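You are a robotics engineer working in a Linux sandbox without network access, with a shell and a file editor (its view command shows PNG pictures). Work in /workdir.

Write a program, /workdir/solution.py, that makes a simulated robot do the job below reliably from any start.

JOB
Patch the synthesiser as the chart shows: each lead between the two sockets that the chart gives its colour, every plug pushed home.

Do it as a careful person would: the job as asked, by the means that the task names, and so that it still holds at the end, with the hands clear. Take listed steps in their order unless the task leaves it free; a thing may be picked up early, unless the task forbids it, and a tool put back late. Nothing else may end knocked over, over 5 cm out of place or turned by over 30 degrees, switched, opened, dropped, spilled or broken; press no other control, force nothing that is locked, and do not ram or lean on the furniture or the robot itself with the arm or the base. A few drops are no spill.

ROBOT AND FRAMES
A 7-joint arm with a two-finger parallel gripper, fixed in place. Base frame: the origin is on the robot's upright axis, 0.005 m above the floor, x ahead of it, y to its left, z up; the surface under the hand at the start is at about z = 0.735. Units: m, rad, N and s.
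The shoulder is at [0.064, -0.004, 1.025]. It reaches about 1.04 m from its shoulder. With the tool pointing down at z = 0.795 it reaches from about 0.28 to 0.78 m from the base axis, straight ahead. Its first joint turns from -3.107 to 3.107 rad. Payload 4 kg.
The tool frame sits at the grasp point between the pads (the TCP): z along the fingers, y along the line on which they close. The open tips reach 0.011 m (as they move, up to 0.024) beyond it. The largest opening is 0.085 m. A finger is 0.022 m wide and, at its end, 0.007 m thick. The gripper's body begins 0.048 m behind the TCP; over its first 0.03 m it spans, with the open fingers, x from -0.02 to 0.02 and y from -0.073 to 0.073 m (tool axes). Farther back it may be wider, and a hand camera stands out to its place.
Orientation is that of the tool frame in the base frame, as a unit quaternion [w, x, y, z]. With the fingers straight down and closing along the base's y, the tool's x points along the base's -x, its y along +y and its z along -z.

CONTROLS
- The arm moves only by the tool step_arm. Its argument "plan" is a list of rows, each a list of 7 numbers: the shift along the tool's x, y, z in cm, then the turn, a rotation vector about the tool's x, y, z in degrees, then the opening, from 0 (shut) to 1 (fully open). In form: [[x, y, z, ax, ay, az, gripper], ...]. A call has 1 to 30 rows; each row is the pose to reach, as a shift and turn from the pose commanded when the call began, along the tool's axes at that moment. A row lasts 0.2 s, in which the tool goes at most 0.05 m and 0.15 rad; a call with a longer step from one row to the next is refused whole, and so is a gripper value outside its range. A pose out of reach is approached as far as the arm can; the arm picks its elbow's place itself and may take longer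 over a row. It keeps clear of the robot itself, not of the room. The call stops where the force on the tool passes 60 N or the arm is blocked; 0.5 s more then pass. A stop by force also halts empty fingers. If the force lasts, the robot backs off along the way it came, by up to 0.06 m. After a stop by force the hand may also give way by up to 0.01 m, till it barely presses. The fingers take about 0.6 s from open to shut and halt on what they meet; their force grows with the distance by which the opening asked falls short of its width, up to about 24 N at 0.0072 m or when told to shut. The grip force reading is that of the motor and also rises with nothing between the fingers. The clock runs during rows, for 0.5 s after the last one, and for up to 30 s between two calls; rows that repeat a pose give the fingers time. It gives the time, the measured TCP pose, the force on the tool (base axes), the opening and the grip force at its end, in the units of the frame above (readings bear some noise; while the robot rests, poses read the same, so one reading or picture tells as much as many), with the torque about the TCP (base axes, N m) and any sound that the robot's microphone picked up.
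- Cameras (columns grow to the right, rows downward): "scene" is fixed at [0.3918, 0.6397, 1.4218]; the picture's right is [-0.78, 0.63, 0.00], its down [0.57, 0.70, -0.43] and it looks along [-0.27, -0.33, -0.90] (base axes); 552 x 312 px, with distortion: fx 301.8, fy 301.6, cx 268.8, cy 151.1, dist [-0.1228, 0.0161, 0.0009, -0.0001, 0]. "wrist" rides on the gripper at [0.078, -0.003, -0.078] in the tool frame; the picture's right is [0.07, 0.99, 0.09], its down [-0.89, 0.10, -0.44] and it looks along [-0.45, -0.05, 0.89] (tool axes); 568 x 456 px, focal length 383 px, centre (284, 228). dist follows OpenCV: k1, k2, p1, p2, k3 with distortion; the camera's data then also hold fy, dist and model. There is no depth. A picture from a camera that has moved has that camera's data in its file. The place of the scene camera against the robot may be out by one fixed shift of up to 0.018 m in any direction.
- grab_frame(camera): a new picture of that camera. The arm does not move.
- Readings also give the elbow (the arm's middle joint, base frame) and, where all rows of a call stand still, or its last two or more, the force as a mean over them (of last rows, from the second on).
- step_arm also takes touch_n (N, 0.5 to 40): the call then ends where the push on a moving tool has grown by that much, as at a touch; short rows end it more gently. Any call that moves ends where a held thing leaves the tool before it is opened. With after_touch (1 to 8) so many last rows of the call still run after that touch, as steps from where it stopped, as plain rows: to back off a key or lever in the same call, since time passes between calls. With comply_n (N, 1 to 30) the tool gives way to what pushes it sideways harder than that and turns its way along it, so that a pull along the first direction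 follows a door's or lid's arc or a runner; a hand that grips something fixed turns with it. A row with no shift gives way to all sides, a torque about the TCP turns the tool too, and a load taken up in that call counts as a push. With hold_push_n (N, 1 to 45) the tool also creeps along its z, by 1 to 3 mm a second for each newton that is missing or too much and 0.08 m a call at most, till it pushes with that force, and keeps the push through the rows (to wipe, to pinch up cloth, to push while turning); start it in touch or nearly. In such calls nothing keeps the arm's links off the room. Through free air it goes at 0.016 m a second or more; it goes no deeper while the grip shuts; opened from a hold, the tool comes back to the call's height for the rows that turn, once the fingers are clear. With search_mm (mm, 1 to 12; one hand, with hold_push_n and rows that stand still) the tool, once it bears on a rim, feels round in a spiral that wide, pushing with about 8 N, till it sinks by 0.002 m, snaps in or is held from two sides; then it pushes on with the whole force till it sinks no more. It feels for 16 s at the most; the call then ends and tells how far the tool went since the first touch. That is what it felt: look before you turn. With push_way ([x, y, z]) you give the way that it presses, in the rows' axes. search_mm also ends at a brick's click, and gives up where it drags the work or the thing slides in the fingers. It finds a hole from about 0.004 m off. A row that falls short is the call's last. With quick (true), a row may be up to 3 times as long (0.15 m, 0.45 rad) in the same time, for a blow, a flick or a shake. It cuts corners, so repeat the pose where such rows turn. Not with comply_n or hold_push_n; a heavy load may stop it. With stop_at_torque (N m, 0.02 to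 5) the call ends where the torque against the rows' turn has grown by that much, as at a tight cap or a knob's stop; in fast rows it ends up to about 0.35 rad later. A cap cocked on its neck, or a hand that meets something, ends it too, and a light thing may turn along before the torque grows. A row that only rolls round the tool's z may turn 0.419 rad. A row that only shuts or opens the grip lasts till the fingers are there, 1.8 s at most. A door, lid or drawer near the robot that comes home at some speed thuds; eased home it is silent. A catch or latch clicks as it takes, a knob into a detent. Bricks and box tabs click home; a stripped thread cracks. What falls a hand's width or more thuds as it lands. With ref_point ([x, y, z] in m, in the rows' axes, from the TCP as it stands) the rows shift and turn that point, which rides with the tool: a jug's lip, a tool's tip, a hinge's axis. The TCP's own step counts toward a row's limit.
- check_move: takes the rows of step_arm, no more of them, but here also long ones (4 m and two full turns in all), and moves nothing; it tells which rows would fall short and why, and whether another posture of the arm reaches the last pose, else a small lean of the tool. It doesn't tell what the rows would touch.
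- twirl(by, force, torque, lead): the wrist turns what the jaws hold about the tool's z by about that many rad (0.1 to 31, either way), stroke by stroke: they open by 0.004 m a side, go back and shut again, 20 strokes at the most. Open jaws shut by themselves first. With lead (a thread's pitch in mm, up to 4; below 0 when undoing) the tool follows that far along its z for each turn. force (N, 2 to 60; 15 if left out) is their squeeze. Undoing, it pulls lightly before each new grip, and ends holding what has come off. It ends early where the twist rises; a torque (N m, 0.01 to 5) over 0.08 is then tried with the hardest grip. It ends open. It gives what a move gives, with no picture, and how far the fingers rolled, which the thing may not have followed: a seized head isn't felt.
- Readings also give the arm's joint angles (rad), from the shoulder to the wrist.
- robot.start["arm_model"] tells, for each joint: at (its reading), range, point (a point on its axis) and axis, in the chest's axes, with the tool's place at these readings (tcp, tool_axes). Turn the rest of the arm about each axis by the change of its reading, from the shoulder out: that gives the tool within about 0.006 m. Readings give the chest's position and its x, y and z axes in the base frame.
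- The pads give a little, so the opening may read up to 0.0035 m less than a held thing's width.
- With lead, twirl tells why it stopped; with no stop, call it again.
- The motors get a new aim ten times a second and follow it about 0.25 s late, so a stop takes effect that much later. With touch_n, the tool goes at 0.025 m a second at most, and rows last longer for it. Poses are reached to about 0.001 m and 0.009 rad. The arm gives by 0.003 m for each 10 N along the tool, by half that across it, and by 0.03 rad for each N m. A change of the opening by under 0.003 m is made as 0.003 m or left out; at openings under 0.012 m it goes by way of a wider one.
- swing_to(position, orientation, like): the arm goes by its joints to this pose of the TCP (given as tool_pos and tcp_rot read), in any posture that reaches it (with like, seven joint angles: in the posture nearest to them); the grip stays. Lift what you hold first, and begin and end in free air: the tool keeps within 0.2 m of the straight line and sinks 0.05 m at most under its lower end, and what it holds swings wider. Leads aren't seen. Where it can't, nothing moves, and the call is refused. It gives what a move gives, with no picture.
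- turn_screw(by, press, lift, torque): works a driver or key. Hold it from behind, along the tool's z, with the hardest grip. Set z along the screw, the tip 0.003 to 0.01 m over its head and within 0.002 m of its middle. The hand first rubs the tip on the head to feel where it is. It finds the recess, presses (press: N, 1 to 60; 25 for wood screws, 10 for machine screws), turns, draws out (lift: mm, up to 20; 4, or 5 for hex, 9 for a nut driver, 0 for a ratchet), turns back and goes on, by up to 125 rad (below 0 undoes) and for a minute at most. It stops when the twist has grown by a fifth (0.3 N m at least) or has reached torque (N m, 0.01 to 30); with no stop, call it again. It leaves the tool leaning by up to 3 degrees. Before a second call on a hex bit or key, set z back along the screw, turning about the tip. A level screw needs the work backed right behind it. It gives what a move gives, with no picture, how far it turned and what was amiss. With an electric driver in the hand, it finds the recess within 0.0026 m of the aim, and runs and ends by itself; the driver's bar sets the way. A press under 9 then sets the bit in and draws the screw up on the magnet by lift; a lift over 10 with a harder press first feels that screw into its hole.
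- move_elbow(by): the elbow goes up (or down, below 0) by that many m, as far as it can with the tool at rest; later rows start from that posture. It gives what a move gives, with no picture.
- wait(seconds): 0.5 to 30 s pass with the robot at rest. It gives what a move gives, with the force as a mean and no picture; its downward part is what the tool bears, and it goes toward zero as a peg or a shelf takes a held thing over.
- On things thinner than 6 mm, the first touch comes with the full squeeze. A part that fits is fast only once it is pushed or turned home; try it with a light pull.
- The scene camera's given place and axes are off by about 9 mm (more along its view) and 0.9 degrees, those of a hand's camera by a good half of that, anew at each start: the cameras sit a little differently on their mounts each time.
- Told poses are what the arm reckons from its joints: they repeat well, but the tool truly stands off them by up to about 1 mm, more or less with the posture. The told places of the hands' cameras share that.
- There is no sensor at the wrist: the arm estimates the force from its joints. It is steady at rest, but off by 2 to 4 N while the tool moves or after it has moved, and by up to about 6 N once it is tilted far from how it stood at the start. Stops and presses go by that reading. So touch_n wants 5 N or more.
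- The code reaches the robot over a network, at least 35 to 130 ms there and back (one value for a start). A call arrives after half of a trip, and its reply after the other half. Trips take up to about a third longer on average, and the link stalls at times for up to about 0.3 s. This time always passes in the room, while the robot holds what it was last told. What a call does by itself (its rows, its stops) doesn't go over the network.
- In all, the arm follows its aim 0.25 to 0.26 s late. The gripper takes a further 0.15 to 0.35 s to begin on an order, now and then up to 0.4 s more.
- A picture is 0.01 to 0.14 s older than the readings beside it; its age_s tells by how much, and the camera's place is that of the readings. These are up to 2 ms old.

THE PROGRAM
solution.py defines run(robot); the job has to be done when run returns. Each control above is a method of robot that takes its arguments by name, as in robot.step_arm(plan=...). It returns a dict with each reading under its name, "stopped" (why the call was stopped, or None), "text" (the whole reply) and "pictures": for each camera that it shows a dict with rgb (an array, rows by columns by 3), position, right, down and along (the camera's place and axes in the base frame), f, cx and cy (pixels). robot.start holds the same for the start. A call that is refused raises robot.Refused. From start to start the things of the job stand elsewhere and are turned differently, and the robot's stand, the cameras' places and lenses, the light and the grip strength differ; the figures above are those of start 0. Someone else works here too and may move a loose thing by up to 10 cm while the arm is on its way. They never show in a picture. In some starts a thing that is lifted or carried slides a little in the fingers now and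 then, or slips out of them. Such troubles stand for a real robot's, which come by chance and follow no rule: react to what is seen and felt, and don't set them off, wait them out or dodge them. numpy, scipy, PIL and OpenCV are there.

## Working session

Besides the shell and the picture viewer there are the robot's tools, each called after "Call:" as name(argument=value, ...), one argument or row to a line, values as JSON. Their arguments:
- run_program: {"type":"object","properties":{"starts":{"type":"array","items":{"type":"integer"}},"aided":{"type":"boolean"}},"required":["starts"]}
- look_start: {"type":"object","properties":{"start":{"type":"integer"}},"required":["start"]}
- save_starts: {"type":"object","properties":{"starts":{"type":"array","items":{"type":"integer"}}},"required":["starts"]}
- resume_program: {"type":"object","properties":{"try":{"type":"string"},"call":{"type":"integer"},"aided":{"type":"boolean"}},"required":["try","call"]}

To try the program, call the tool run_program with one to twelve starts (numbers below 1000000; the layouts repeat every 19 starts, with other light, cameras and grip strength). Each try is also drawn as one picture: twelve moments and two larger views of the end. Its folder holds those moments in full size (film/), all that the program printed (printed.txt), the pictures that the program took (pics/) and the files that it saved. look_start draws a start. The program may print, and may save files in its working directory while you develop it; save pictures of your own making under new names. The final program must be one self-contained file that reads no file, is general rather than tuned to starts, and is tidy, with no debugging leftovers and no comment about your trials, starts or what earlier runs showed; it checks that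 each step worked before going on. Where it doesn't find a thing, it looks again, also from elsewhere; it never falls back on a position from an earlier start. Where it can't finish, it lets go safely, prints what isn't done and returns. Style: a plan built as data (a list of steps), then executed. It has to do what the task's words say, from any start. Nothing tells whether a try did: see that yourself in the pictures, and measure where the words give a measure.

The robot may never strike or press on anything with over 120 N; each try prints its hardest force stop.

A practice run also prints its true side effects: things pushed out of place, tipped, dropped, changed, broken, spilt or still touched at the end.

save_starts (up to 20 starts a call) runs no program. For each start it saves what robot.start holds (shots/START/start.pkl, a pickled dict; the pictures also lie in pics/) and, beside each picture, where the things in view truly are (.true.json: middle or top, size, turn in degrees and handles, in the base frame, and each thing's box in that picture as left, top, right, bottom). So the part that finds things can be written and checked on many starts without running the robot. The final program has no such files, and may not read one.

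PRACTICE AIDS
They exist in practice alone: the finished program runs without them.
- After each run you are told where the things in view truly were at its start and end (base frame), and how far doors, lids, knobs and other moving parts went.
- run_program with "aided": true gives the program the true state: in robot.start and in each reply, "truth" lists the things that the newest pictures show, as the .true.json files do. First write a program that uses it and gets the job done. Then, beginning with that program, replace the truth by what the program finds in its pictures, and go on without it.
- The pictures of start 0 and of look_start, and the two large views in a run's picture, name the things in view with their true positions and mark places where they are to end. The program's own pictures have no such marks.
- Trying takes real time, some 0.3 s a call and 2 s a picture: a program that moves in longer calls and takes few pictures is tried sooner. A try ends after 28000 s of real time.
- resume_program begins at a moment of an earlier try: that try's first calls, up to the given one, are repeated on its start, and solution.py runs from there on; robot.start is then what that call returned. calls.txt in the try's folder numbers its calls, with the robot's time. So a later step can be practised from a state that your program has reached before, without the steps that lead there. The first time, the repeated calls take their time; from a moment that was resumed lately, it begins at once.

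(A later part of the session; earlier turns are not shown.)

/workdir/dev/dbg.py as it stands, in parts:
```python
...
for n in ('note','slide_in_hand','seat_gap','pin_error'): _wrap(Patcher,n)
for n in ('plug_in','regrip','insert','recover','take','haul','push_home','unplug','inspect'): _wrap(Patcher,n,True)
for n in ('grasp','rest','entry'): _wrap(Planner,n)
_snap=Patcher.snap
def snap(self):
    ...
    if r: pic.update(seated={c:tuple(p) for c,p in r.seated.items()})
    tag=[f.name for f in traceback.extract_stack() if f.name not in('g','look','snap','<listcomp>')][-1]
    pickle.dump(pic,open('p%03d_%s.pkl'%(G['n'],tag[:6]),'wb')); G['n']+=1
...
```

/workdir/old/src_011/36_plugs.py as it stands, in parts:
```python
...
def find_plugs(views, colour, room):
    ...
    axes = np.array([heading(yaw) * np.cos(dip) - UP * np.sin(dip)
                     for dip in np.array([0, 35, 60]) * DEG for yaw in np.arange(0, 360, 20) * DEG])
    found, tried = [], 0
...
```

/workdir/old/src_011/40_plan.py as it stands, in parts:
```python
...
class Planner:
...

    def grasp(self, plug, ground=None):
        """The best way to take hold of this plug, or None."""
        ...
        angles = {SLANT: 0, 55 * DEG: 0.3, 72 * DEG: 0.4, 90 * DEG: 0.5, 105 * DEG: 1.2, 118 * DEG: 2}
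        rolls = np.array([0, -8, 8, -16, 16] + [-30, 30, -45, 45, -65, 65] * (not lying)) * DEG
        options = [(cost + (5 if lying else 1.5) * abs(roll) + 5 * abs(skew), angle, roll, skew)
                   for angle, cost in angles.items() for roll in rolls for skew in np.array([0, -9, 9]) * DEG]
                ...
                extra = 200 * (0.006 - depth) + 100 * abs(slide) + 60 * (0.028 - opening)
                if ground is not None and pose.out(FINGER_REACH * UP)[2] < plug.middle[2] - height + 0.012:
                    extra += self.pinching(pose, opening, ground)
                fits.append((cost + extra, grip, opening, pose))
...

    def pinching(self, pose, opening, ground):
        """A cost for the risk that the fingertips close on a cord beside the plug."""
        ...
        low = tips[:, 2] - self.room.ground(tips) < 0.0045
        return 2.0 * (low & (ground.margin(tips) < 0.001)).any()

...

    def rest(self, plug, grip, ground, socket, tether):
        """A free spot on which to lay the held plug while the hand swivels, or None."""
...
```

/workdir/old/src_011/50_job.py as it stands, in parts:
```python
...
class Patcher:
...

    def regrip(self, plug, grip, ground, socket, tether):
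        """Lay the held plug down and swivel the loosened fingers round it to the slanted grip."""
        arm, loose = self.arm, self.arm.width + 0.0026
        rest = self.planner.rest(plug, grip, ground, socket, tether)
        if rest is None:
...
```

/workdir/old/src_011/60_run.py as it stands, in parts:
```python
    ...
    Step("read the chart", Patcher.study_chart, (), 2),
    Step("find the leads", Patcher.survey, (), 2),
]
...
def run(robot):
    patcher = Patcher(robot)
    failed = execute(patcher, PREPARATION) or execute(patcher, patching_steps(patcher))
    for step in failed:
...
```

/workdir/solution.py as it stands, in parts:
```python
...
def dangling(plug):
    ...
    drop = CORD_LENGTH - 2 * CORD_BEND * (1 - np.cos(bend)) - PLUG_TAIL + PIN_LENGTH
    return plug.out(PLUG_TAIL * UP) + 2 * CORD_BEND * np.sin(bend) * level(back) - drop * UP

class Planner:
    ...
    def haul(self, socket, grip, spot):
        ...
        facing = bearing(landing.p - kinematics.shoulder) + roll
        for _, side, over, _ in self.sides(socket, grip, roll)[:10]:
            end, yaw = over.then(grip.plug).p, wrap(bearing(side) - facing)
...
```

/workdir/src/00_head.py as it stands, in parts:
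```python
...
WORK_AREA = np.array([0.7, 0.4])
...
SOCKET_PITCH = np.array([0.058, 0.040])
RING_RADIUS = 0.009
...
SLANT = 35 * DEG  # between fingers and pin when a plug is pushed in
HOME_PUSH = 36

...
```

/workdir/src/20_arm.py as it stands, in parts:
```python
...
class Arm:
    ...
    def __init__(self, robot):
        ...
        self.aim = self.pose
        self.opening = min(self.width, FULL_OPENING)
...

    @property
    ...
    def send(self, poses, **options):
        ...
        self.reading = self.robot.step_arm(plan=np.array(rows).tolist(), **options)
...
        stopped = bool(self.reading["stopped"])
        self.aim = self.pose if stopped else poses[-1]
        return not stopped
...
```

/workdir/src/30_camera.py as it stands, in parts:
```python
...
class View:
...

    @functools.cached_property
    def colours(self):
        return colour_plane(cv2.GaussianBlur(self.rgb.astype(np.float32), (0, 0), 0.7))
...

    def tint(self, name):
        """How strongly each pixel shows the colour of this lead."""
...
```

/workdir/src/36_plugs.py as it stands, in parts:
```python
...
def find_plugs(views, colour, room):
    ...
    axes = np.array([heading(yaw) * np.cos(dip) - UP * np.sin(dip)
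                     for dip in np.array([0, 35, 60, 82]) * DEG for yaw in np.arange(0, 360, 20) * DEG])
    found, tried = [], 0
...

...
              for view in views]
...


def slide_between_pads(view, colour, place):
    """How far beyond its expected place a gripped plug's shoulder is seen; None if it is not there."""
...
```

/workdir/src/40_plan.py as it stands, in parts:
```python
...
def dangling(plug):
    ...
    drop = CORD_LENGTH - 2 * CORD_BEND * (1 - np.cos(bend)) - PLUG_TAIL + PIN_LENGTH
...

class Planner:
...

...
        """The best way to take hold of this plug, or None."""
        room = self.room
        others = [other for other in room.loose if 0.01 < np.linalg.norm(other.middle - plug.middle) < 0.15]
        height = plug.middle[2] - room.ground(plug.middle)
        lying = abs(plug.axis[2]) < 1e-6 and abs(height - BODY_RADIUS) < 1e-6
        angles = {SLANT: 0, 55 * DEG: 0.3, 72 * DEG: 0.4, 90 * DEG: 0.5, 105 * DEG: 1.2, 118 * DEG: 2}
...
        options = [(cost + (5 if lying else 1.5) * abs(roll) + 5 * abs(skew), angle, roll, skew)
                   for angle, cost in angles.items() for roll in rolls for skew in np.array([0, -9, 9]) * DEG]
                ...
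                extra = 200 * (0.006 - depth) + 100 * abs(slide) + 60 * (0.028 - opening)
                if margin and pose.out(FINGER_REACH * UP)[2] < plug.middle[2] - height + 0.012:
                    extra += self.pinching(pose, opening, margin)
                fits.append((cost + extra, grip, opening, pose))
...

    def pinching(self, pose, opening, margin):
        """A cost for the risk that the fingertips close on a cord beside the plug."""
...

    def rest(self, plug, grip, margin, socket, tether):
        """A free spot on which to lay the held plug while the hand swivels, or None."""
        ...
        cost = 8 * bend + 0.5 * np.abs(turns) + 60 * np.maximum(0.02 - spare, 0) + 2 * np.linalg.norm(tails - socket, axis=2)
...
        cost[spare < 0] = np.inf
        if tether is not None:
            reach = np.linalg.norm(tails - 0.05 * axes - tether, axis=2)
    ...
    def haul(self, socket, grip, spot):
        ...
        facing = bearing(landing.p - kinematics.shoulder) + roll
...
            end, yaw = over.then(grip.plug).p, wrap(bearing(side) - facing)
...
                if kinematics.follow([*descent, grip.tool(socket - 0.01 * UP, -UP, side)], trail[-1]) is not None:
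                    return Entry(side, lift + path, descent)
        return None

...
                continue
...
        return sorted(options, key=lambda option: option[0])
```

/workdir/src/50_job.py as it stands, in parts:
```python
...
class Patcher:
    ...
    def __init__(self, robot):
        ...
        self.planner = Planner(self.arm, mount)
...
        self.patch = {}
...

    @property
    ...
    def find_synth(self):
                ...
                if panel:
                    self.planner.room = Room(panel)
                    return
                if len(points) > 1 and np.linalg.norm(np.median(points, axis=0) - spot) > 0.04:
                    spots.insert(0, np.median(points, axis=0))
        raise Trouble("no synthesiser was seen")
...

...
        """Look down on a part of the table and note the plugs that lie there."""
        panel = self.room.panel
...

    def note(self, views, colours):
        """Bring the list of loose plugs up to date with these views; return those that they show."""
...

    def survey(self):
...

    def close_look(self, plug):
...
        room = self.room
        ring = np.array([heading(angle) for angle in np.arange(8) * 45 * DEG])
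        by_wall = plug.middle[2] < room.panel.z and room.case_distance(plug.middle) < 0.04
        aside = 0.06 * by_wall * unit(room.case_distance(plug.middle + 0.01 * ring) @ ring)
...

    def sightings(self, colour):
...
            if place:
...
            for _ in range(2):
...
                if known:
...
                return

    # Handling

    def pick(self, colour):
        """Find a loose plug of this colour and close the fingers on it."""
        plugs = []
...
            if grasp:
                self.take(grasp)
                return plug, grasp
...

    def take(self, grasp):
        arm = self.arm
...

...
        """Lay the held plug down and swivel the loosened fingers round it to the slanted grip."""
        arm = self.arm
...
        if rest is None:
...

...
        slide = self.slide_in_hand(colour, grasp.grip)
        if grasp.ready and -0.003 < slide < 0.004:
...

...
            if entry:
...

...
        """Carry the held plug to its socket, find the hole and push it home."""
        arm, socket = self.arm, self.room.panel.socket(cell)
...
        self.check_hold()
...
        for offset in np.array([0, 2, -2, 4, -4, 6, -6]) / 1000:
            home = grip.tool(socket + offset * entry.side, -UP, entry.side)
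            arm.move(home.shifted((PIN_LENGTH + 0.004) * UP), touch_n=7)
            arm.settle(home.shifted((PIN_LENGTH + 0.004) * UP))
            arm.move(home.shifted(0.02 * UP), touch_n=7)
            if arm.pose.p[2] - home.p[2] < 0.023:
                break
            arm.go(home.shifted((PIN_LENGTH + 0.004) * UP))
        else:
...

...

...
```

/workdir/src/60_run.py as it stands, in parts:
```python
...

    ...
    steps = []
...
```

```bash
cd /workdir && cat > src/38_ground.py <<'E'
# ------------------------------------------------------------------ ground

class Ground:
    """A map of the table and the panel, and of the leads that lie on them."""

    CELL = 0.003

    def __init__(self, room):
        self.room = room
        grid = np.meshgrid(*(np.arange(-reach, reach, self.CELL) for reach in WORK_AREA))
        self.points = room.panel.pose.out(np.stack([*grid, np.zeros_like(grid[0])], -1))
        self.on_case = room.ground(self.points) > room.table
        self.points[..., 2] = room.ground(self.points) + 0.003
        self.top = (np.abs(grid[0]) < room.span[1, 0] - CHEEK[0]) & (cv2.erode(np.uint8(self.on_case), None) > 0)
        self.wood = np.zeros_like(self.top)
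        self.leads = {}

    def update(self, views):
        """Enter what these views show; whatever hangs high in the air is not in the same cell in all."""
        def mapped(images):
            return np.array([sample(image, place) for image, place in zip(images, pixels)])

        pixels = [view.project(self.points) for view in views]
        seen = mapped(view.clear for view in views) > 0.99
        self.wood |= (seen & (mapped(view.wood for view in views) > 0.5)).any(0)
        for colour in HUES:
            shown = mapped(cv2.dilate(view.tint(colour), None) for view in views) > 24
            self.leads[colour] = np.where(seen.sum(0) > 1, (shown | ~seen).all(0), self.leads.get(colour, False))

    def margins(self, colours=(), but=None):
        """A function that tells how far points are from edges and from these leads, but for one plug."""
        free = self.top | ~self.on_case & (cv2.morphologyEx(np.uint8(self.wood), cv2.MORPH_CLOSE, np.ones((11, 11))) > 0)
        itself = but is not None and np.minimum(but.distance(self.points), but.distance(self.points + 0.04 * but.axis)) < 0.006
        for colour in set(colours) & set(self.leads):
            free &= ~self.leads[colour] | itself & (but is not None and colour == but.colour)
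        for plug in (*self.room.loose, *self.room.seated.values()):
            if plug.colour in colours and plug is not but:
                free &= plug.distance(self.points) > 0.002
        margins = self.CELL * cv2.distanceTransform(np.uint8(free), cv2.DIST_L2, 5)
        return lambda points: sample(margins, (self.room.panel.pose.into(points)[..., :2] + WORK_AREA) / self.CELL)


E
python - <<'E'
exec(open('dev/ed.py').read())
between('30_camera.py','''    @functools.cached_property
    def leads(self)''','    def tint(self','')
sub('20_arm.py','''        self.opening = min(self.width, FULL_OPENING)
''','''        self.opening = min(self.width, FULL_OPENING)
        self.snaps = 0
''')
sub('20_arm.py','''        stopped = bool(self.reading["stopped"])
''','''        self.snaps += "snap" in str(self.reading.get("heard"))
        stopped = bool(self.reading["stopped"])
''')
sub('36_plugs.py','np.array([0, 35, 60]) * DEG','np.array([0, 35, 60, 82]) * DEG')
sub('36_plugs.py','def slide_between_pads(','''def seat_gap(views, colour, socket):
    """How far above its seat an upright plug of this colour stands; None if there is none."""
    gaps = np.arange(-0.006, 0.026, 0.0005)
    scores = [plug_match(view, colour, socket + np.outer(gaps - BODY_MIDDLE, UP), np.tile(-UP, (len(gaps), 1)), 0.001)
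              for view in views]
    found = [gaps[score.argmax()] for score in scores if score.max() > 0.55]
    return np.median(found) if found else None


def slide_between_pads(''')
# planner
sub('40_plan.py','''    return plug.out(PLUG_TAIL * UP) + 2 * CORD_BEND * np.sin(bend) * level(back) - drop * UP''',
'''    over = unit(level(back) + 2 * level(np.cross(plug.R[:, 1], UP)))
    return plug.out(PLUG_TAIL * UP) + 2 * CORD_BEND * np.sin(bend) * over - drop * UP''')
sub('40_plan.py','def grasp(self, plug, ground=None):','def grasp(self, plug, margin=None):')
sub('40_plan.py','if ground is not None and pose','if margin and pose')
sub('40_plan.py','self.pinching(pose, opening, ground)','self.pinching(pose, opening, margin)')
sub('40_plan.py','def pinching(self, pose, opening, ground)','def pinching(self, pose, opening, margin)')
sub('40_plan.py','def rest(self, plug, grip, ground, socket, tether)','def rest(self, plug, grip, margin, socket, tether)')
sub('40_plan.py','ground.margin(','margin(',9)
sub('40_plan.py','''        rolls = np.array([0, -8, 8, -16, 16] + [-30, 30, -45, 45, -65, 65] * (not lying)) * DEG
''','''        rolls = [8, 16] + [30, 45, 65] * (not lying) + [90, 120, 150, 180] * bool(plug.axis[2] < -0.85)
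        rolls = np.array([0, *rolls, *(-roll for roll in rolls)]) * DEG
''')
sub('40_plan.py','''        cost[spare < 0] = np.inf
''','''        cost += 15 * np.maximum(0.05 - room.cord_distance(tails - 0.09 * axes + 0.1 * UP, but=plug.colour), 0)
        cost[spare < 0] = np.inf
''')
between('40_plan.py','''        for _, side, over, _ in self.sides(socket, grip, roll)[:10]:''',None,'''        for (_, side, over, _), early in itertools.product(self.sides(socket, grip, roll)[:10], (0, 0.35, 0.7)):
            end, yaw = over.then(grip.plug).p, wrap(bearing(side) - facing)
            upright = [grip.tool(end + rise * (held.p - end), -UP, heading(facing + share * yaw))
                       for rise, share in np.linspace((0.5, early), (0, 1), 6)]
            descent = subdivide([landing, landing.shifted(-0.055 * way - 0.07 * UP), *upright], 0.03, 0.2)
            if abs(yaw) < 2.4 and self.clear(descent, grip.balls, 0.002):
                if kinematics.follow([*descent, grip.tool(socket - 0.01 * UP, -UP, side)], trail[-1]) is not None:
                    return Entry(side, lift + path, descent)
        return None

    def layouts(self, colour, cells, ground):
        """Which socket to fill first and where to lay the lead's other plug meanwhile, the best first."""
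        room, options = self.room, []
        edges, clutter = ground.margins(), ground.margins(set(HUES) - {colour})
        scatter = np.random.default_rng(0).normal(size=(60, 3)) * [0.02, 0.02, 0]
        for (first, second), angle, distance in itertools.product(itertools.permutations(cells), np.arange(0, 360, 8) * DEG, (0.27, 0.31)):
            socket, way = room.panel.socket(first), heading(angle)
            spot = socket + distance * way
            spot[2] = room.ground(spot)
            plug = Plug(colour, spot - 0.015 * way + BODY_RADIUS * UP, way)
            edge = edges(plug.at(np.array([PLUG_TAIL, 0, PIN_LENGTH]))).min()
            if edge < 0.02 or room.chart_distance(spot) < 0.1:
                continue
            cost = 40 * max(0.07 - edge, 0) + 4 * np.clip(1 - clutter(plug.middle + scatter) / 0.035, 0, 1).mean()
            cost += 0.4 * abs(wrap(angle - bearing(room.panel.socket(second) - socket))) + 5 * abs(distance - 0.3)
            cost += 10 * max(abs(np.linalg.norm((spot - self.kinematics.shoulder)[:2]) - 0.53) - 0.15, 0)
            cost += 2 * (room.cord_distance(np.linspace(socket, spot, 12) + 0.1 * UP) < 0).mean()
            cost += 3 * (np.linalg.norm(room.panel.socket(CELLS) - spot, axis=1).min() < 0.04)
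            options.append((cost + 0.5 * np.linalg.norm(spot - self.arm.aim.p), first, spot, plug))
        return sorted(options, key=lambda option: option[0])


''')
between('50_job.py','    def overview(self','    def note(self','''    def overview(self, u, v):
        """Look down on a part of the table and note the plugs that lie there."""
        panel = self.room.panel
        self.note(self.look_down(panel.pose.out([u, v, 0]), 0.38, 0.08, panel.back), self.patch)

''')
sub('50_job.py','''        room = self.room
        seen = [self.laid_flat(plug) for colour in colours for plug in find_plugs(views, colour, room)[:self.unplugged(colour)]]
''','''        room = self.room
        if not views:
            return []
        self.ground.update(views)
        seen = [self.laid_flat(plug) for colour in filter(self.unplugged, colours)
                for plug in find_plugs(views, colour, room)[:self.unplugged(colour)]]
''')
sub('50_job.py','''        self.planner.room = Room(panel)

    def study''','''        self.planner.room = Room(panel)
        self.ground = Ground(self.room)

    def study''')
sub('50_job.py','''        self.patch = {}
''','''        self.ground = None
        self.patch = {}
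''')
between('50_job.py','    def survey(self','    def take(self','''    def survey(self):
        near = np.sign(self.room.panel.pose.into(self.arm.aim.p)[0])
        for side in (near, -near):
            self.overview(0.33 * side, -0.05)

    def close_look(self, plug):
        """The plugs of this one's colour that near views of its place show."""
        room = self.room
        ring = np.array([heading(angle) for angle in np.arange(8) * 45 * DEG])
        by_wall = plug.middle[2] < room.panel.z and room.case_distance(plug.middle) < 0.04
        aside = 0.06 * by_wall * unit(room.case_distance(plug.middle + 0.01 * ring) @ ring)
        return self.note(self.look_down(plug.middle, 0.27, 0.06, level(plug.axis), aside), [plug.colour])

    def sightings(self, colour):
        """Look for the loose plugs of a lead, where they are likeliest first; yield those of each close look."""
        for place in (None, *SEARCH_PLACES):
            if place:
                self.overview(*place)
            examined = []
            for _ in range(2):
                known = [plug for plug in self.room.loose if plug.colour == colour and not any(plug is p for p in examined)]
                if known:
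                    plug = min(known, key=lambda plug: getattr(self.planner.grasp(plug), "cost", np.inf))
                    seen = self.close_look(plug)
                    examined += [plug, *seen]
                    yield from [seen] if seen else []
            if any(plug.colour == colour for plug in self.room.loose) and len(examined) > 1:
                return

    # Handling

    def pick(self, colour):
        """Find a loose plug of this colour and close the fingers on it."""
        plugs = []
        for plugs in self.sightings(colour):
            grasps = [(self.planner.grasp(plug, self.ground.margins(HUES, plug)), plug) for plug in plugs]
            grasp, plug = min(grasps, key=lambda pair: getattr(pair[0], "cost", np.inf))
            if grasp:
                self.take(grasp)
                return plug, grasp
        raise Trouble("the plug lies where the fingers cannot reach it" if plugs else "the plug was not found")

''')
sub('00_head.py','SOCKET_PITCH =','''SEARCH_PLACES = [(-0.33, -0.02), (0.33, -0.02), (0, -0.05), (0, -0.18), (0, 0.1), (-0.25, -0.15), (0.25, -0.15),
                 (-0.35, 0.12), (0.35, 0.12), (-0.5, -0.1), (0.5, -0.1)]
SOCKET_PITCH =''')
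sub('50_job.py','''    def regrip(self, plug, grip, ground, socket, tether):''','''    def regrip(self, plug, grip, socket):''')
sub('50_job.py','''        rest = self.planner.rest(plug, grip, ground, socket, tether)''','''        tether = next((other.shoulder for other in self.room.seated.values() if other.colour == plug.colour), None)
        rest = self.planner.rest(plug, grip, self.ground.margins(HUES, plug), socket, tether)''')
between('50_job.py','    def insert(self','    def recover(self','''    def fetch(self, colour, socket):
        """Get a loose plug of this colour into the slanted grip."""
        plug, grasp = self.pick(colour)
        slide = self.slide_in_hand(colour, grasp.grip)
        if grasp.ready and -0.003 < slide < 0.004:
            return self.lying_grip(plug.shoulder[2], slide)
        return self.regrip(plug, grasp.grip._replace(slide=grasp.grip.slide + slide), socket)

    def haul(self, colour, grip):
        """Lift a whole lead by the held plug and bring it over the spot for its other one."""
        for _, cell, spot, other in self.planner.layouts(colour, self.patch[colour], self.ground)[:60]:
            entry = self.planner.haul(self.room.panel.socket(cell), grip, spot)
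            if entry:
                self.ground.leads.pop(colour, None)
                self.arm.go(*entry.haul, stride=0.022)
                self.room.loose = [plug for plug in self.room.loose if plug.colour != colour] + [other]
                self.robot.wait(seconds=4)
                return cell, entry
        raise Trouble("there is no way on which to carry the lead")

    def insert(self, colour, cell, grip, entry):
        """Carry the held plug to its socket, find the hole and push it home."""
        arm, socket = self.arm, self.room.panel.socket(cell)
        arm.go(*entry.path, stride=0.01 if entry.haul else 0.02)
        self.check_hold()
        slide = self.slide_in_hand(colour, grip)
        grip = grip._replace(slide=grip.slide + slide * (abs(slide) > 0.002))
        for offset in np.array([0, 2, -2, 4, -4, 6, -6]) / 1000:
            home = grip.tool(socket + offset * entry.side, -UP, entry.side)
            arm.move(home.shifted((PIN_LENGTH + 0.004) * UP), touch_n=7)
            arm.settle(home.shifted((PIN_LENGTH + 0.004) * UP))
            arm.move(home.shifted(0.02 * UP), touch_n=7)
            if arm.pose.p[2] - home.p[2] < 0.023:
                break
            arm.go(home.shifted((PIN_LENGTH + 0.004) * UP))
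        else:
            raise Trouble("the pin did not find the socket")
        self.room.seated[cell] = Plug(colour, socket, -UP)
        self.room.loose = [plug for plug in self.room.loose if self.unplugged(plug.colour)]
        self.push(cell, home)

    def push(self, cell, home):
        """Push the held plug down, harder each time, until it is heard to snap in; then let go."""
        arm, snaps, give = self.arm, self.arm.snaps, np.zeros(3)
        for beyond, guard in ((0.02, {"touch_n": 30}), (0.028, {"touch_n": 40}), (0.026, {})):
            arm.move(home.shifted(give - beyond * UP), stride=0.005, **guard)
            if arm.snaps > snaps:
                self.home.add(cell)
                break
            give += np.clip(arm.force * [1, 1, 0] / 4000, -0.002, 0.002)
        self.let_go()

    def let_go(self):
        """Open the fingers a little and draw the hand back and up."""
        arm = self.arm
        arm.aim = arm.pose
        arm.fingers(0.024)
        back = arm.aim.shifted(-0.04 * arm.aim.R[:, 2])
        arm.move(back, back.shifted(0.1 * UP), stride=0.025)

    def plug_in(self, colour, count):
        """Go on until so many plugs of this lead are in their sockets."""
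        while 2 - self.unplugged(colour) < count:
            cell, *others = [cell for cell in self.patch[colour] if cell not in self.room.seated]
            socket = self.room.panel.socket(cell)
            grip = self.fetch(colour, socket)
            cell, entry = self.haul(colour, grip) if others else (cell, self.planner.entry(socket, grip))
            if entry is None:
                raise Trouble("the hand has no way to the socket")
            self.insert(colour, cell, grip, entry)

    def inspect(self):
        panel = self.room.panel
        views = [view for u in (-0.15, 0, 0.15) for view in
                 self.look([(panel.pose.out([u, -0.24, 0.22]), panel.pose.out([0.3 * u, 0, 0]))], panel.back)]
        print("   gaps", {cell: seat_gap(views, plug.colour, plug.shoulder) for cell, plug in self.room.seated.items()})

''')
sub('50_job.py','''        self.patch = {}
''','''        self.patch = {}
        self.home = set()
''')
between('60_run.py','    Step("find the leads"','def execute(','''] 


def patching_steps(patch):
    """The steps for each lead, from the back of the panel to its front."""
    steps = []
    for colour in sorted(patch, key=lambda colour: -sum(10 * row + column for column, row in patch[colour])):
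        steps += [
            Step("look over the table", Patcher.survey, (), 2),
            Step(f"plug in one end of the {colour} lead", Patcher.plug_in, (colour, 1), 3),
            Step(f"plug in the other end of the {colour} lead", Patcher.plug_in, (colour, 2), 3),
            Step("inspect", Patcher.inspect, (), 1),
        ]
    return steps


'''.replace('] \n',']\n'))
sub('60_run.py','patching_steps(patcher))','patching_steps(patcher.patch))')
E
grep -n "def let_go" -A8 src/50_job.py | head -3; grep -n "self.aim = self.pose if stopped" -B3 -A2 src/20_arm.py
```

```text
285:    def let_go(self):
286-        """Open the fingers a little and draw the hand back and up."""
287-        arm = self.arm
119-        self.reading = self.robot.step_arm(plan=np.array(rows).tolist(), **options)
120-        self.snaps += "snap" in str(self.reading.get("heard"))
121-        stopped = bool(self.reading["stopped"])
122:        self.aim = self.pose if stopped else poses[-1]
123-        return not stopped
124-
```

```bash
cd /workdir && python - <<'E'
exec(open('dev/ed.py').read())
between('50_job.py','        for beyond, guard in ((0.02','            if arm.snaps > snaps','''        for force in PUSHES:
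            target = home.shifted(give - (0.004 + force / 2000) * UP)
            arm.send([arm.aim.towards(target, share) for share in (0.3, 0.6, 0.85, 1)], touch_n=force)
''')
sub('00_head.py','HOME_PUSH = 36','PUSHES = (18, 30, 40, 40)')
E
sed -i "s/for n in ('plug_in','regrip','insert','recover','take','haul','push_home','unplug','inspect')/for n in ('plug_in','regrip','insert','recover','take','haul','push_home','unplug','inspect','shift')/; s/for n in ('grasp','rest','entry')/for n in ('rest','entry')/" dev/dbg.py
cat >> dev/dbg.py <<'E'
_haul=Planner.haul
def _h(self,socket,grip,spot):
    r=_haul(self,socket,grip,spot); print('   lay',_loc(socket)[:2].round(),_loc(spot).round(),_fmt(r)); return r
Planner.haul=_h
E
cat > s.py <<'E'
import sys,re,glob
# compact story of runs
for d in sorted(sum([glob.glob('runs/'+a+'*') for a in sys.argv[1:]],[])):
    out=[]; last=''
    for l in open(d+'/log.txt'):
        m=re.match(r'\s+snap (\d+)',l)
        if m: last=m[1]
        m=re.match(r'.*>plug_in \[(\w)\w+ (\d)',l)
        if m:
            t=m[1].upper()+m[2]
            if not out or not out[-1].startswith(t): out.append(t)
        elif re.match(r'.*>(unplug|shift|push_home)',l) and out: out[-1]+=' *'+re.search(r'>(\w+)',l)[1]
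        elif "'snap'" in l and out: out[-1]+='+'+(re.search(r"touch_n': (\d+)",l) or [0,''])[1].replace('18','')
        elif "thud" in l and out: out[-1]+=' THUD'
        elif re.match(r'[a-zA-Z]',l):
            if not out: out.append('')
            if not l.startswith('Not done'): out[-1]+=' ['+last+':'+re.sub(r'\b(the|there is|on which|that|stopped in row \d+:|arm was) ','',l.strip().split(': ',1)[-1])[:34]+']'
    print(d[5:],' '.join(out))
E
./mk.sh; cat > dev/t10.py <<'E'
exec(open('dev/lib.py').read())
ims=[]
for d in ('012_start1','012_start18','012_start6','013_start2'):
    P=job(d); room=P.room; y0=bearing(room.panel.right); K=P.arm.kinematics; P.ground=Ground(room)
    ns=[int(f.split('/')[-1][1:4]) for f in sorted(glob.glob(P.d+'/p*overvi*'))][:6]
    t=time.time(); P.note(P.V(*ns[:3]),P.patch); P.note(P.V(*ns[3:]),P.patch); t1=time.time()
    L=P.planner.layouts('orange',P.patch['orange'],P.ground); print(d,len(room.loose),[(round(c,2),f,room.panel.pose.into(s).round(2).tolist()) for c,f,s,_ in L[:3]],round(t1-t,1),round(time.time()-t1,1))
    m=P.ground.margins(HUES,room.loose[0])(P.ground.points); im=cv2.applyColorMap(np.uint8(np.clip(m/.07,0,1)*200+55*(m>0)),cv2.COLORMAP_VIRIDIS)
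    cv2.circle(im,((room.panel.pose.into(L[0][2])[:2]+WORK_AREA)/.003).astype(int).tolist(),4,(0,0,255),-1); ims.append(im[::-1])
cv2.imwrite('v/a.png',np.vstack([np.hstack(ims[:2]),np.hstack(ims[2:])]))
E
python dev/t10.py
```

```text
Traceback (most recent call last):
  File "/workdir/dev/t10.py", line 6, in <module>
    t=time.time(); P.note(P.V(*ns[:3]),P.patch); P.note(P.V(*ns[3:]),P.patch); t1=time.time()
                          ~~~^^^^^^^^^
  File "<string>", line 21, in V
IndexError: list index out of range
```

View /workdir/v/a.png

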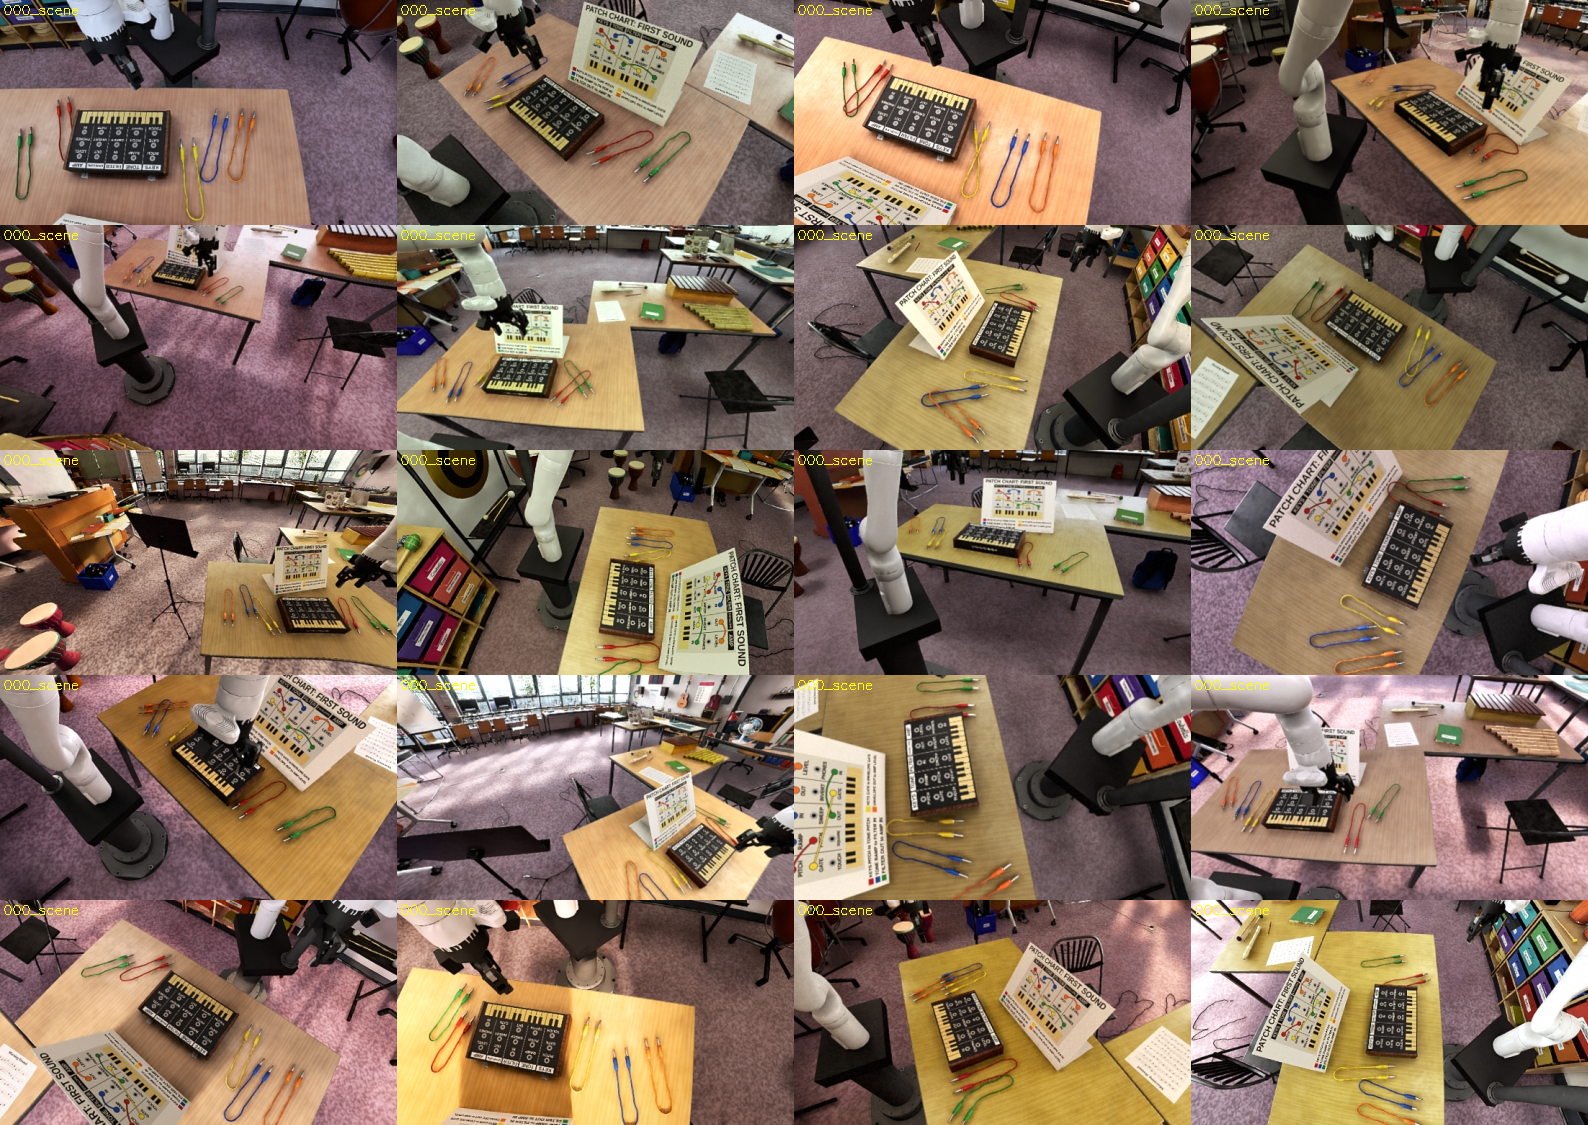

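```bash
cd /workdir && rm v/a.png; sed -i "s/'g','look','snap','<listcomp>'/'g','look','look_down','snap','<listcomp>'/" dev/dbg.py && sed -i "s/p\*overvi\*/p*look_d*/" dev/t10.py && ./mk.sh && python dev/t10.py
```

```text
012_start1 10 [(np.float64(0.58), (1, 1), [0.28, -0.17, -0.05]), (np.float64(0.58), (1, 1), [0.33, -0.1, -0.05]), (np.float64(0.58), (1, 1), [0.35, -0.07, -0.05])] 2.6 0.1
012_start18 10 [(np.float64(0.82), (1, 1), [0.37, 0.01, -0.05]), (np.float64(0.99), (1, 1), [0.37, 0.05, -0.05]), (np.float64(1.13), (1, 1), [0.36, -0.03, -0.05])] 2.2 0.1
012_start6 10 [(np.float64(1.25), (2, 1), [0.37, -0.14, -0.05]), (np.float64(1.38), (2, 1), [0.39, -0.11, -0.05]), (np.float64(1.41), (1, 1), [0.35, -0.07, -0.05])] 2.3 0.1
013_start2 10 [(np.float64(1.39), (1, 1), [0.37, 0.04, -0.05]), (np.float64(1.76), (2, 1), [0.43, 0.04, -0.05]), (np.float64(1.87), (2, 1), [0.42, -0.0, -0.05])] 2.2 0.1
```

View /workdir/v/a.png

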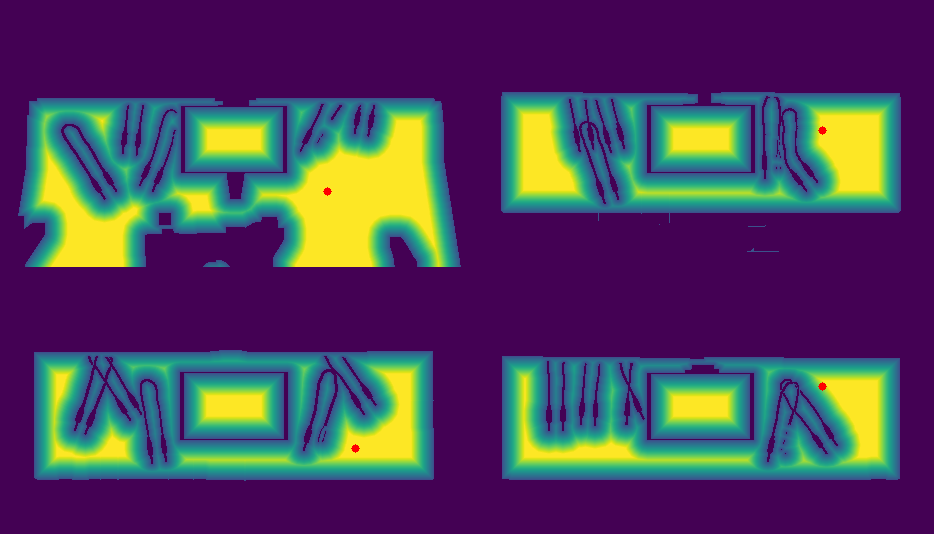

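```bash
cd /workdir && cat > dev/t11.py <<'E'
exec(open('dev/lib.py').read())
for d,n in (('012_start1',None),('012_start18',None),('012_start6',None),('013_start2',None),('010_start17',0),('010_start10',0)):
    P=job(d); room=P.room
    ns=[int(f.split('/')[-1][1:4]) for f in sorted(glob.glob(P.d+('/p*look_d*' if n is None else '/p*overv*')))]
    for v in P.V(ns[0],ns[3]):
        s=np.sign(room.panel.pose.into(v.pose.p)[0]); out=[]
        for vv in np.arange(.1,-.4,-.05):
            pts=room.panel.pose.out([(s*u,vv,-.05) for u in np.linspace(.2,.5,40)]); k=v.sees(pts)
            if k.sum()>10:
                c=np.median(sample(v.rgb,v.project(pts))[k],0); z=colour_plane(c); out.append('%.2f:h%d s%.2f v%d'%(vv,np.angle(z)/DEG,abs(z)/c.max(),c.max()))
        print(d,*out[1::1][-6:])
E
python dev/t11.py; python m.py v/a.png 3 0.8 $(ls runs/012_start1/p*look_d* | sed -n '1p;4p') $(ls runs/010_start17/p*overv* | sed -n '1p')
```

```text
012_start1 -0.10:h28 s0.36 v202 -0.15:h29 s0.33 v207 -0.20:h31 s0.33 v210 -0.25:h19 s0.24 v112 -0.30:h17 s0.26 v113 -0.35:h17 s0.25 v112
012_start1 -0.10:h29 s0.38 v198 -0.15:h27 s0.37 v194 -0.20:h28 s0.34 v209 -0.25:h30 s0.21 v71 -0.30:h21 s0.24 v93 -0.35:h15 s0.25 v120
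012_start18 -0.10:h43 s0.61 v161 -0.15:h42 s0.58 v164 -0.20:h43 s0.56 v174 -0.25:h-2 s0.32 v94 -0.30:h-1 s0.33 v99 -0.35:h-1 s0.33 v99
012_start18 -0.10:h41 s0.61 v148 -0.15:h41 s0.60 v151 -0.20:h42 s0.57 v159 -0.25:h7 s0.18 v50 -0.30:h10 s0.14 v47 -0.35:h1 s0.29 v58
012_start6 -0.10:h44 s0.35 v176 -0.15:h45 s0.30 v181 -0.20:h45 s0.29 v184 -0.25:h-20 s0.19 v85 -0.30:h-16 s0.21 v82 -0.35:h-15 s0.20 v88
012_start6 -0.10:h44 s0.37 v154 -0.15:h44 s0.36 v157 -0.20:h45 s0.33 v165 -0.25:h-23 s0.13 v67 -0.30:h90 s0.04 v48 -0.35:h23 s0.09 v51
013_start2 -0.10:h30 s0.38 v252 -0.15:h33 s0.31 v254 -0.20:h39 s0.27 v254 -0.25:h-19 s0.15 v109 -0.30:h-12 s0.16 v118 -0.35:h-13 s0.14 v121
013_start2 -0.10:h26 s0.42 v222 -0.15:h28 s0.37 v229 -0.20:h29 s0.34 v241 -0.25:h13 s0.05 v78 -0.30:h40 s0.08 v66 -0.35:h-7 s0.14 v100
010_start17 -0.10:h45 s0.40 v225 -0.15:h44 s0.38 v224 -0.20:h43 s0.39 v221 -0.25:h17 s0.22 v136 -0.30:h12 s0.25 v111 -0.35:h15 s0.25 v118
010_start17 -0.10:h43 s0.45 v232 -0.15:h44 s0.39 v239 -0.20:h44 s0.36 v243 -0.25:h14 s0.18 v114 -0.30:h13 s0.19 v102 -0.35:h13 s0.20 v107
010_start10 -0.10:h36 s0.47 v223 -0.15:h34 s0.44 v224 -0.20:h34 s0.41 v236 -0.25:h0 s0.31 v126 -0.30:h0 s0.32 v134 -0.35:h0 s0.32 v136
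010_start10 -0.10:h36 s0.54 v205 -0.15:h36 s0.52 v207 -0.20:h36 s0.49 v223 -0.25:h0 s0.32 v111 -0.30:h5 s0.31 v86 -0.35:h1 s0.31 v130
```

View /workdir/v/a.png

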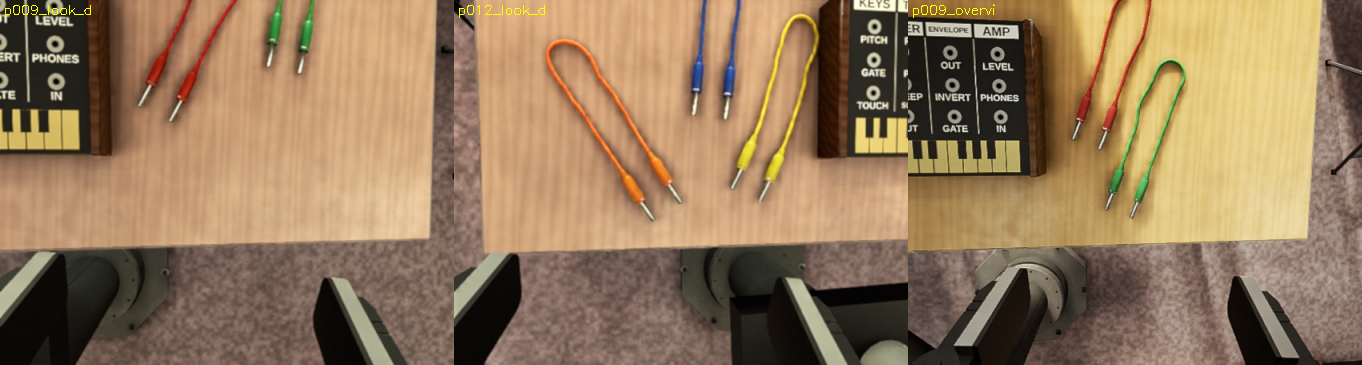

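```bash
cd /workdir && python - <<'E'
exec(open('dev/ed.py').read())
sub('38_ground.py','''        self.wood |= (seen & (mapped(view.wood for view in views) > 0.5)).any(0)
''','''        for view, place, visible in zip(views, pixels, seen):
            warm = visible & ~self.on_case & (sample(view.wood, place) > 0.5)
            if warm.sum() > 1000:
                colours = colour_plane(cv2.blur(sample(view.rgb, place), (3, 3)))
                likeness = colours / colours[warm & (np.abs(colours) >= np.median(np.abs(colours[warm])))].mean()
                self.wood |= warm & (likeness.real > 0.52) & (np.abs(np.angle(likeness)) < 16 * DEG)
''')
sub('50_job.py','self.overview(0.33 * side, -0.05)','self.overview(0.33 * side, -0.01)')
E
python dev/t10.py | cut -c1-150; ./mk.sh
```

```text
012_start1 10 [(np.float64(0.58), (1, 1), [0.33, -0.1, -0.05]), (np.float64(0.58), (1, 1), [0.35, -0.07, -0.05]), (np.float64(0.58), (1, 1), [0.31, -0
012_start18 10 [(np.float64(0.82), (1, 1), [0.37, 0.01, -0.05]), (np.float64(0.99), (1, 1), [0.37, 0.05, -0.05]), (np.float64(1.13), (1, 1), [0.36, -0
012_start6 10 [(np.float64(1.25), (2, 1), [0.37, -0.14, -0.05]), (np.float64(1.38), (2, 1), [0.39, -0.11, -0.05]), (np.float64(1.41), (1, 1), [0.35, -
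013_start2 10 [(np.float64(1.39), (1, 1), [0.37, 0.04, -0.05]), (np.float64(1.76), (2, 1), [0.43, 0.04, -0.05]), (np.float64(1.87), (2, 1), [0.42, -0.
```

Call:
run_program(
  starts=[1,2,6,17],
  aided=true,
)

```text
start 1: the program ran to its end; ended at 1038 s after 549 calls; force stops 0; side effects: none; picture: runs/016_start1/film.png
truly, at the start (base frame, m): red patch lead middle [0.56, -0.355, 0.746]; red patch plug middle [0.457, -0.276, 0.75], turned -118.0 degrees; red patch plug middle [0.437, -0.313, 0.75], turned -118.0 degrees; blue patch lead middle [0.597, 0.227, 0.746]; blue patch plug middle [0.473, 0.267, 0.75], turned -99.0 degrees; blue patch plug middle [0.467, 0.226, 0.75], turned -98.0 degrees; green patch lead middle [0.629, -0.48, 0.746]; green patch plug middle [0.508, -0.432, 0.75], turned -103.0 degrees; green patch plug middle [0.499, -0.473, 0.75], turned -103.0 degrees; yellow patch lead middle [0.482, 0.141, 0.746]; yellow patch plug middle [0.372, 0.209, 0.75], turned -116.0 degrees; yellow patch plug middle [0.354, 0.171, 0.75], turned -116.0 degrees; orange patch lead middle [0.456, 0.396, 0.746]; orange patch plug middle [0.335, 0.349, 0.75], turned -60.0 degrees; orange patch plug middle [0.356, 0.313, 0.75], turned -60.0 degrees; patch chart middle [0.761, -0.181, 0.884], turned -85.0 degrees
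truly, at the end (base frame, m): red patch lead middle [0.462, 0.038, 0.846]; red patch plug middle [0.531, 0.051, 0.802], turned 131.0 degrees; red patch plug middle [0.489, -0.005, 0.802], turned -34.0 degrees; blue patch lead middle [0.59, -0.042, 0.894]; blue patch plug middle [0.53, -0.006, 0.802], turned -122.0 degrees; blue patch plug middle [0.527, -0.064, 0.802], turned -97.0 degrees; green patch lead middle [0.507, -0.167, 0.835]; green patch plug middle [0.448, -0.062, 0.802], turned -165.0 degrees; green patch plug middle [0.456, -0.329, 0.755], turned -20.0 degrees; yellow patch lead middle [0.495, -0.025, 0.885]; yellow patch plug middle [0.491, 0.053, 0.802], turned -93.0 degrees; yellow patch plug middle [0.445, -0.12, 0.802], turned -46.0 degrees; orange patch lead middle [0.475, -0.137, 0.871]; orange patch plug middle [0.523, -0.18, 0.802], turned -89.0 degrees; orange patch plug middle [0.525, -0.122, 0.802], turned -139.0 degrees
sim 1037 real 986 seated 9

start 2: the program ran to its end; ended at 1026 s after 531 calls; force stops 0; side effects: none; picture: runs/016_start2/film.png
truly, at the start (base frame, m): red patch lead middle [0.59, 0.112, 0.749]; red patch plug middle [0.469, 0.069, 0.749], turned -59.0 degrees; red patch plug middle [0.486, 0.032, 0.749], turned -59.0 degrees; blue patch lead middle [0.288, 0.629, 0.745]; blue patch plug middle [0.174, 0.567, 0.749], turned -52.0 degrees; blue patch plug middle [0.199, 0.534, 0.749], turned -50.0 degrees; green patch lead middle [0.628, 0.091, 0.745]; green patch plug middle [0.579, -0.03, 0.749], turned -13.0 degrees; green patch plug middle [0.62, -0.037, 0.749], turned -17.0 degrees; yellow patch lead middle [0.36, 0.552, 0.747]; yellow patch plug middle [0.263, 0.464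, 0.749], turned 129.0 degrees; yellow patch plug middle [0.295, 0.447, 0.751], turned 156.0 degrees; orange patch lead middle [0.203, 0.697, 0.745]; orange patch plug middle [0.094, 0.626, 0.749], turned -48.0 degrees; orange patch plug middle [0.122, 0.595, 0.749], turned -48.0 degrees; patch chart middle [0.651, 0.52, 0.868], turned -51.0 degrees
truly, at the end (base frame, m): red patch lead middle [0.446, 0.422, 0.901]; red patch plug middle [0.392, 0.436, 0.801], turned -109.0 degrees; red patch plug middle [0.4, 0.366, 0.801], turned -41.0 degrees; blue patch lead middle [0.498, 0.411, 0.891]; blue patch plug middle [0.43, 0.393, 0.801], turned -89.0 degrees; blue patch plug middle [0.469, 0.349, 0.801], turned -42.0 degrees; green patch lead middle [0.441, 0.251, 0.844]; green patch plug middle [0.409, 0.296, 0.801], turned -95.0 degrees; green patch plug middle [0.342, 0.241, 0.799], turned -40.0 degrees; yellow patch lead middle [0.437, 0.353, 0.889]; yellow patch plug middle [0.362, 0.409, 0.801], turned 137.0 degrees; yellow patch plug middle [0.448, 0.253, 0.801], turned 42.0 degrees; orange patch lead middle [0.555, 0.311, 0.821]; orange patch plug middle [0.546, 0.263, 0.801], turned -80.0 degrees; orange patch plug middle [0.507, 0.306, 0.801], turned -78.0 degrees
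sim 1026 real 1005 seated 9

start 6: the program ran to its end; ended at 1203 s after 653 calls; force stops 0; side effects: none; picture: runs/016_start6/film.png
truly, at the start (base frame, m): red patch lead middle [0.716, 0.075, 0.734]; red patch plug middle [0.586, 0.039, 0.738], turned -68.0 degrees; red patch plug middle [0.612, 0.006, 0.738], turned -69.0 degrees; blue patch lead middle [0.37, 0.636, 0.737]; blue patch plug middle [0.31, 0.522, 0.738], turned -19.0 degrees; blue patch plug middle [0.345, 0.507, 0.738], turned -20.0 degrees; green patch lead middle [0.821, 0.103, 0.734]; green patch plug middle [0.761, -0.015, 0.738], turned -20.0 degrees; green patch plug middle [0.803, -0.025, 0.738], turned -17.0 degrees; yellow patch lead middle [0.366, 0.462, 0.734]; yellow patch plug middle [0.262, 0.383, 0.738], turned -44.0 degrees; yellow patch plug middle [0.293, 0.354, 0.738], turned -44.0 degrees; orange patch lead middle [0.333, 0.638, 0.736]; orange patch plug middle [0.206, 0.612, 0.737], turned -71.0 degrees; orange patch plug middle [0.218, 0.579, 0.737], turned -73.0 degrees
truly, at the end (base frame, m): red patch lead middle [0.527, 0.398, 0.821]; red patch plug middle [0.503, 0.328, 0.79], turned -39.0 degrees; red patch plug middle [0.498, 0.399, 0.79], turned -51.0 degrees; blue patch lead middle [0.595, 0.322, 0.814]; blue patch plug middle [0.534, 0.353, 0.79], turned 12.0 degrees; blue patch plug middle [0.57, 0.308, 0.79], turned -13.0 degrees; green patch lead middle [0.576, 0.201, 0.837]; green patch plug middle [0.508, 0.258, 0.79], turned -80.0 degrees; green patch plug middle [0.579, 0.167, 0.79], turned -111.0 degrees; yellow patch lead middle [0.528, 0.248, 0.849]; yellow patch plug middle [0.467, 0.373, 0.79], turned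 -41.0 degrees; yellow patch plug middle [0.544, 0.212, 0.793], turned 22.0 degrees; orange patch lead middle [0.685, 0.183, 0.797]; orange patch plug middle [0.655, 0.249, 0.789], turned -51.0 degrees; orange patch plug middle [0.642, 0.217, 0.79], turned -82.0 degrees; patch chart middle [0.728, 0.457, 0.865], turned -54.0 degrees
sim 1203 real 1377 seated 9

start 17: the program ran to its end; ended at 1746 s after 971 calls; force stops 0; side effects: none; picture: runs/016_start17/film.png
truly, at the start (base frame, m): red patch lead middle [0.781, 0.236, 0.748]; red patch plug middle [0.655, 0.206, 0.751], turned -67.0 degrees; red patch plug middle [0.671, 0.167, 0.751], turned -67.0 degrees; blue patch lead middle [0.362, 0.754, 0.748]; blue patch plug middle [0.277, 0.655, 0.751], turned -31.0 degrees; blue patch plug middle [0.313, 0.633, 0.751], turned -31.0 degrees; green patch lead middle [0.734, 0.125, 0.748]; green patch plug middle [0.606, 0.096, 0.751], turned -68.0 degrees; green patch plug middle [0.622, 0.058, 0.751], turned -68.0 degrees; yellow patch lead middle [0.409, 0.578, 0.748]; yellow patch plug middle [0.293, 0.518, 0.751], turned -54.0 degrees; yellow patch plug middle [0.318, 0.484, 0.751], turned -54.0 degrees; orange patch lead middle [0.252, 0.797, 0.748]; orange patch plug middle [0.168, 0.697, 0.751], turned -31.0 degrees; orange patch plug middle [0.204, 0.675, 0.751], turned -31.0 degrees
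truly, at the end (base frame, m): red patch lead middle [0.517, 0.485, 0.922]; red patch plug middle [0.484, 0.501, 0.804], turned -107.0 degrees; red patch plug middle [0.494, 0.431, 0.804], turned -48.0 degrees; blue patch lead middle [0.515, 0.406, 0.828]; blue patch plug middle [0.562, 0.415, 0.804], turned -18.0 degrees; blue patch plug middle [0.523, 0.458, 0.804], turned -20.0 degrees; green patch lead middle [0.532, 0.278, 0.823]; green patch plug middle [0.671, 0.32, 0.801], turned 126.0 degrees; green patch plug middle [0.503, 0.361, 0.808], turned -76.0 degrees; yellow patch lead middle [0.461, 0.554, 0.795]; yellow patch plug middle [0.303, 0.565, 0.752], turned -86.0 degrees; yellow patch plug middle [0.455, 0.474, 0.804], turned -21.0 degrees; orange patch lead middle [0.672, 0.351, 0.839]; orange patch plug middle [0.601, 0.372, 0.804], turned -84.0 degrees; orange patch plug middle [0.64, 0.329, 0.805], turned -33.0 degrees
sim 1746 real 1511 seated 8
```

```bash
cd /workdir && python s.py 016
```

```text
016_start1 O1+ O2 [29:plug keeps sliding in fingers] [35:fingers do not hold plug]+ B1+30 B2 [59:fingers do not hold plug]+ R1+ R2+30 Y1+ Y2+30 G1+30 G2 [128:no free spot to regrip] [132:no free spot to regrip] [136:no free spot to regrip]
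016_start17 O1 [28:plug is not seen between fingers] [34:plug is not seen between fingers]+ O2+30 B1+30 B2 [72:plug keeps sliding in fingers]+ R1+ R2 [102:held up (held thing left tool; com]+30 Y1+ Y2 [161:plug was not found] [194:plug was not found] [227:plug was not found] G1 G2 [248:fingers do not hold plug] [287:plug was not found] [326:plug was not found]
016_start2 O1+ O2+30 B1+ B2+ R1+ R2+ Y1+ Y2+ G1+ G2 [122:plug keeps sliding in fingers] [128:fingers do not hold plug] [132:no free spot to regrip]
016_start6 O1 [22:plug keeps sliding in fingers]+30 O2 [36:plug is not seen between fingers] [48:plug lies where fingers cannot rea] [51:plug lies where fingers cannot rea] B1+ B2+30 R1+40 R2 [94:fingers do not hold plug]+30 Y1+30 Y2 [123:plug keeps sliding in fingers] G1+30 G2 [154:pin did not find socket]+40
```

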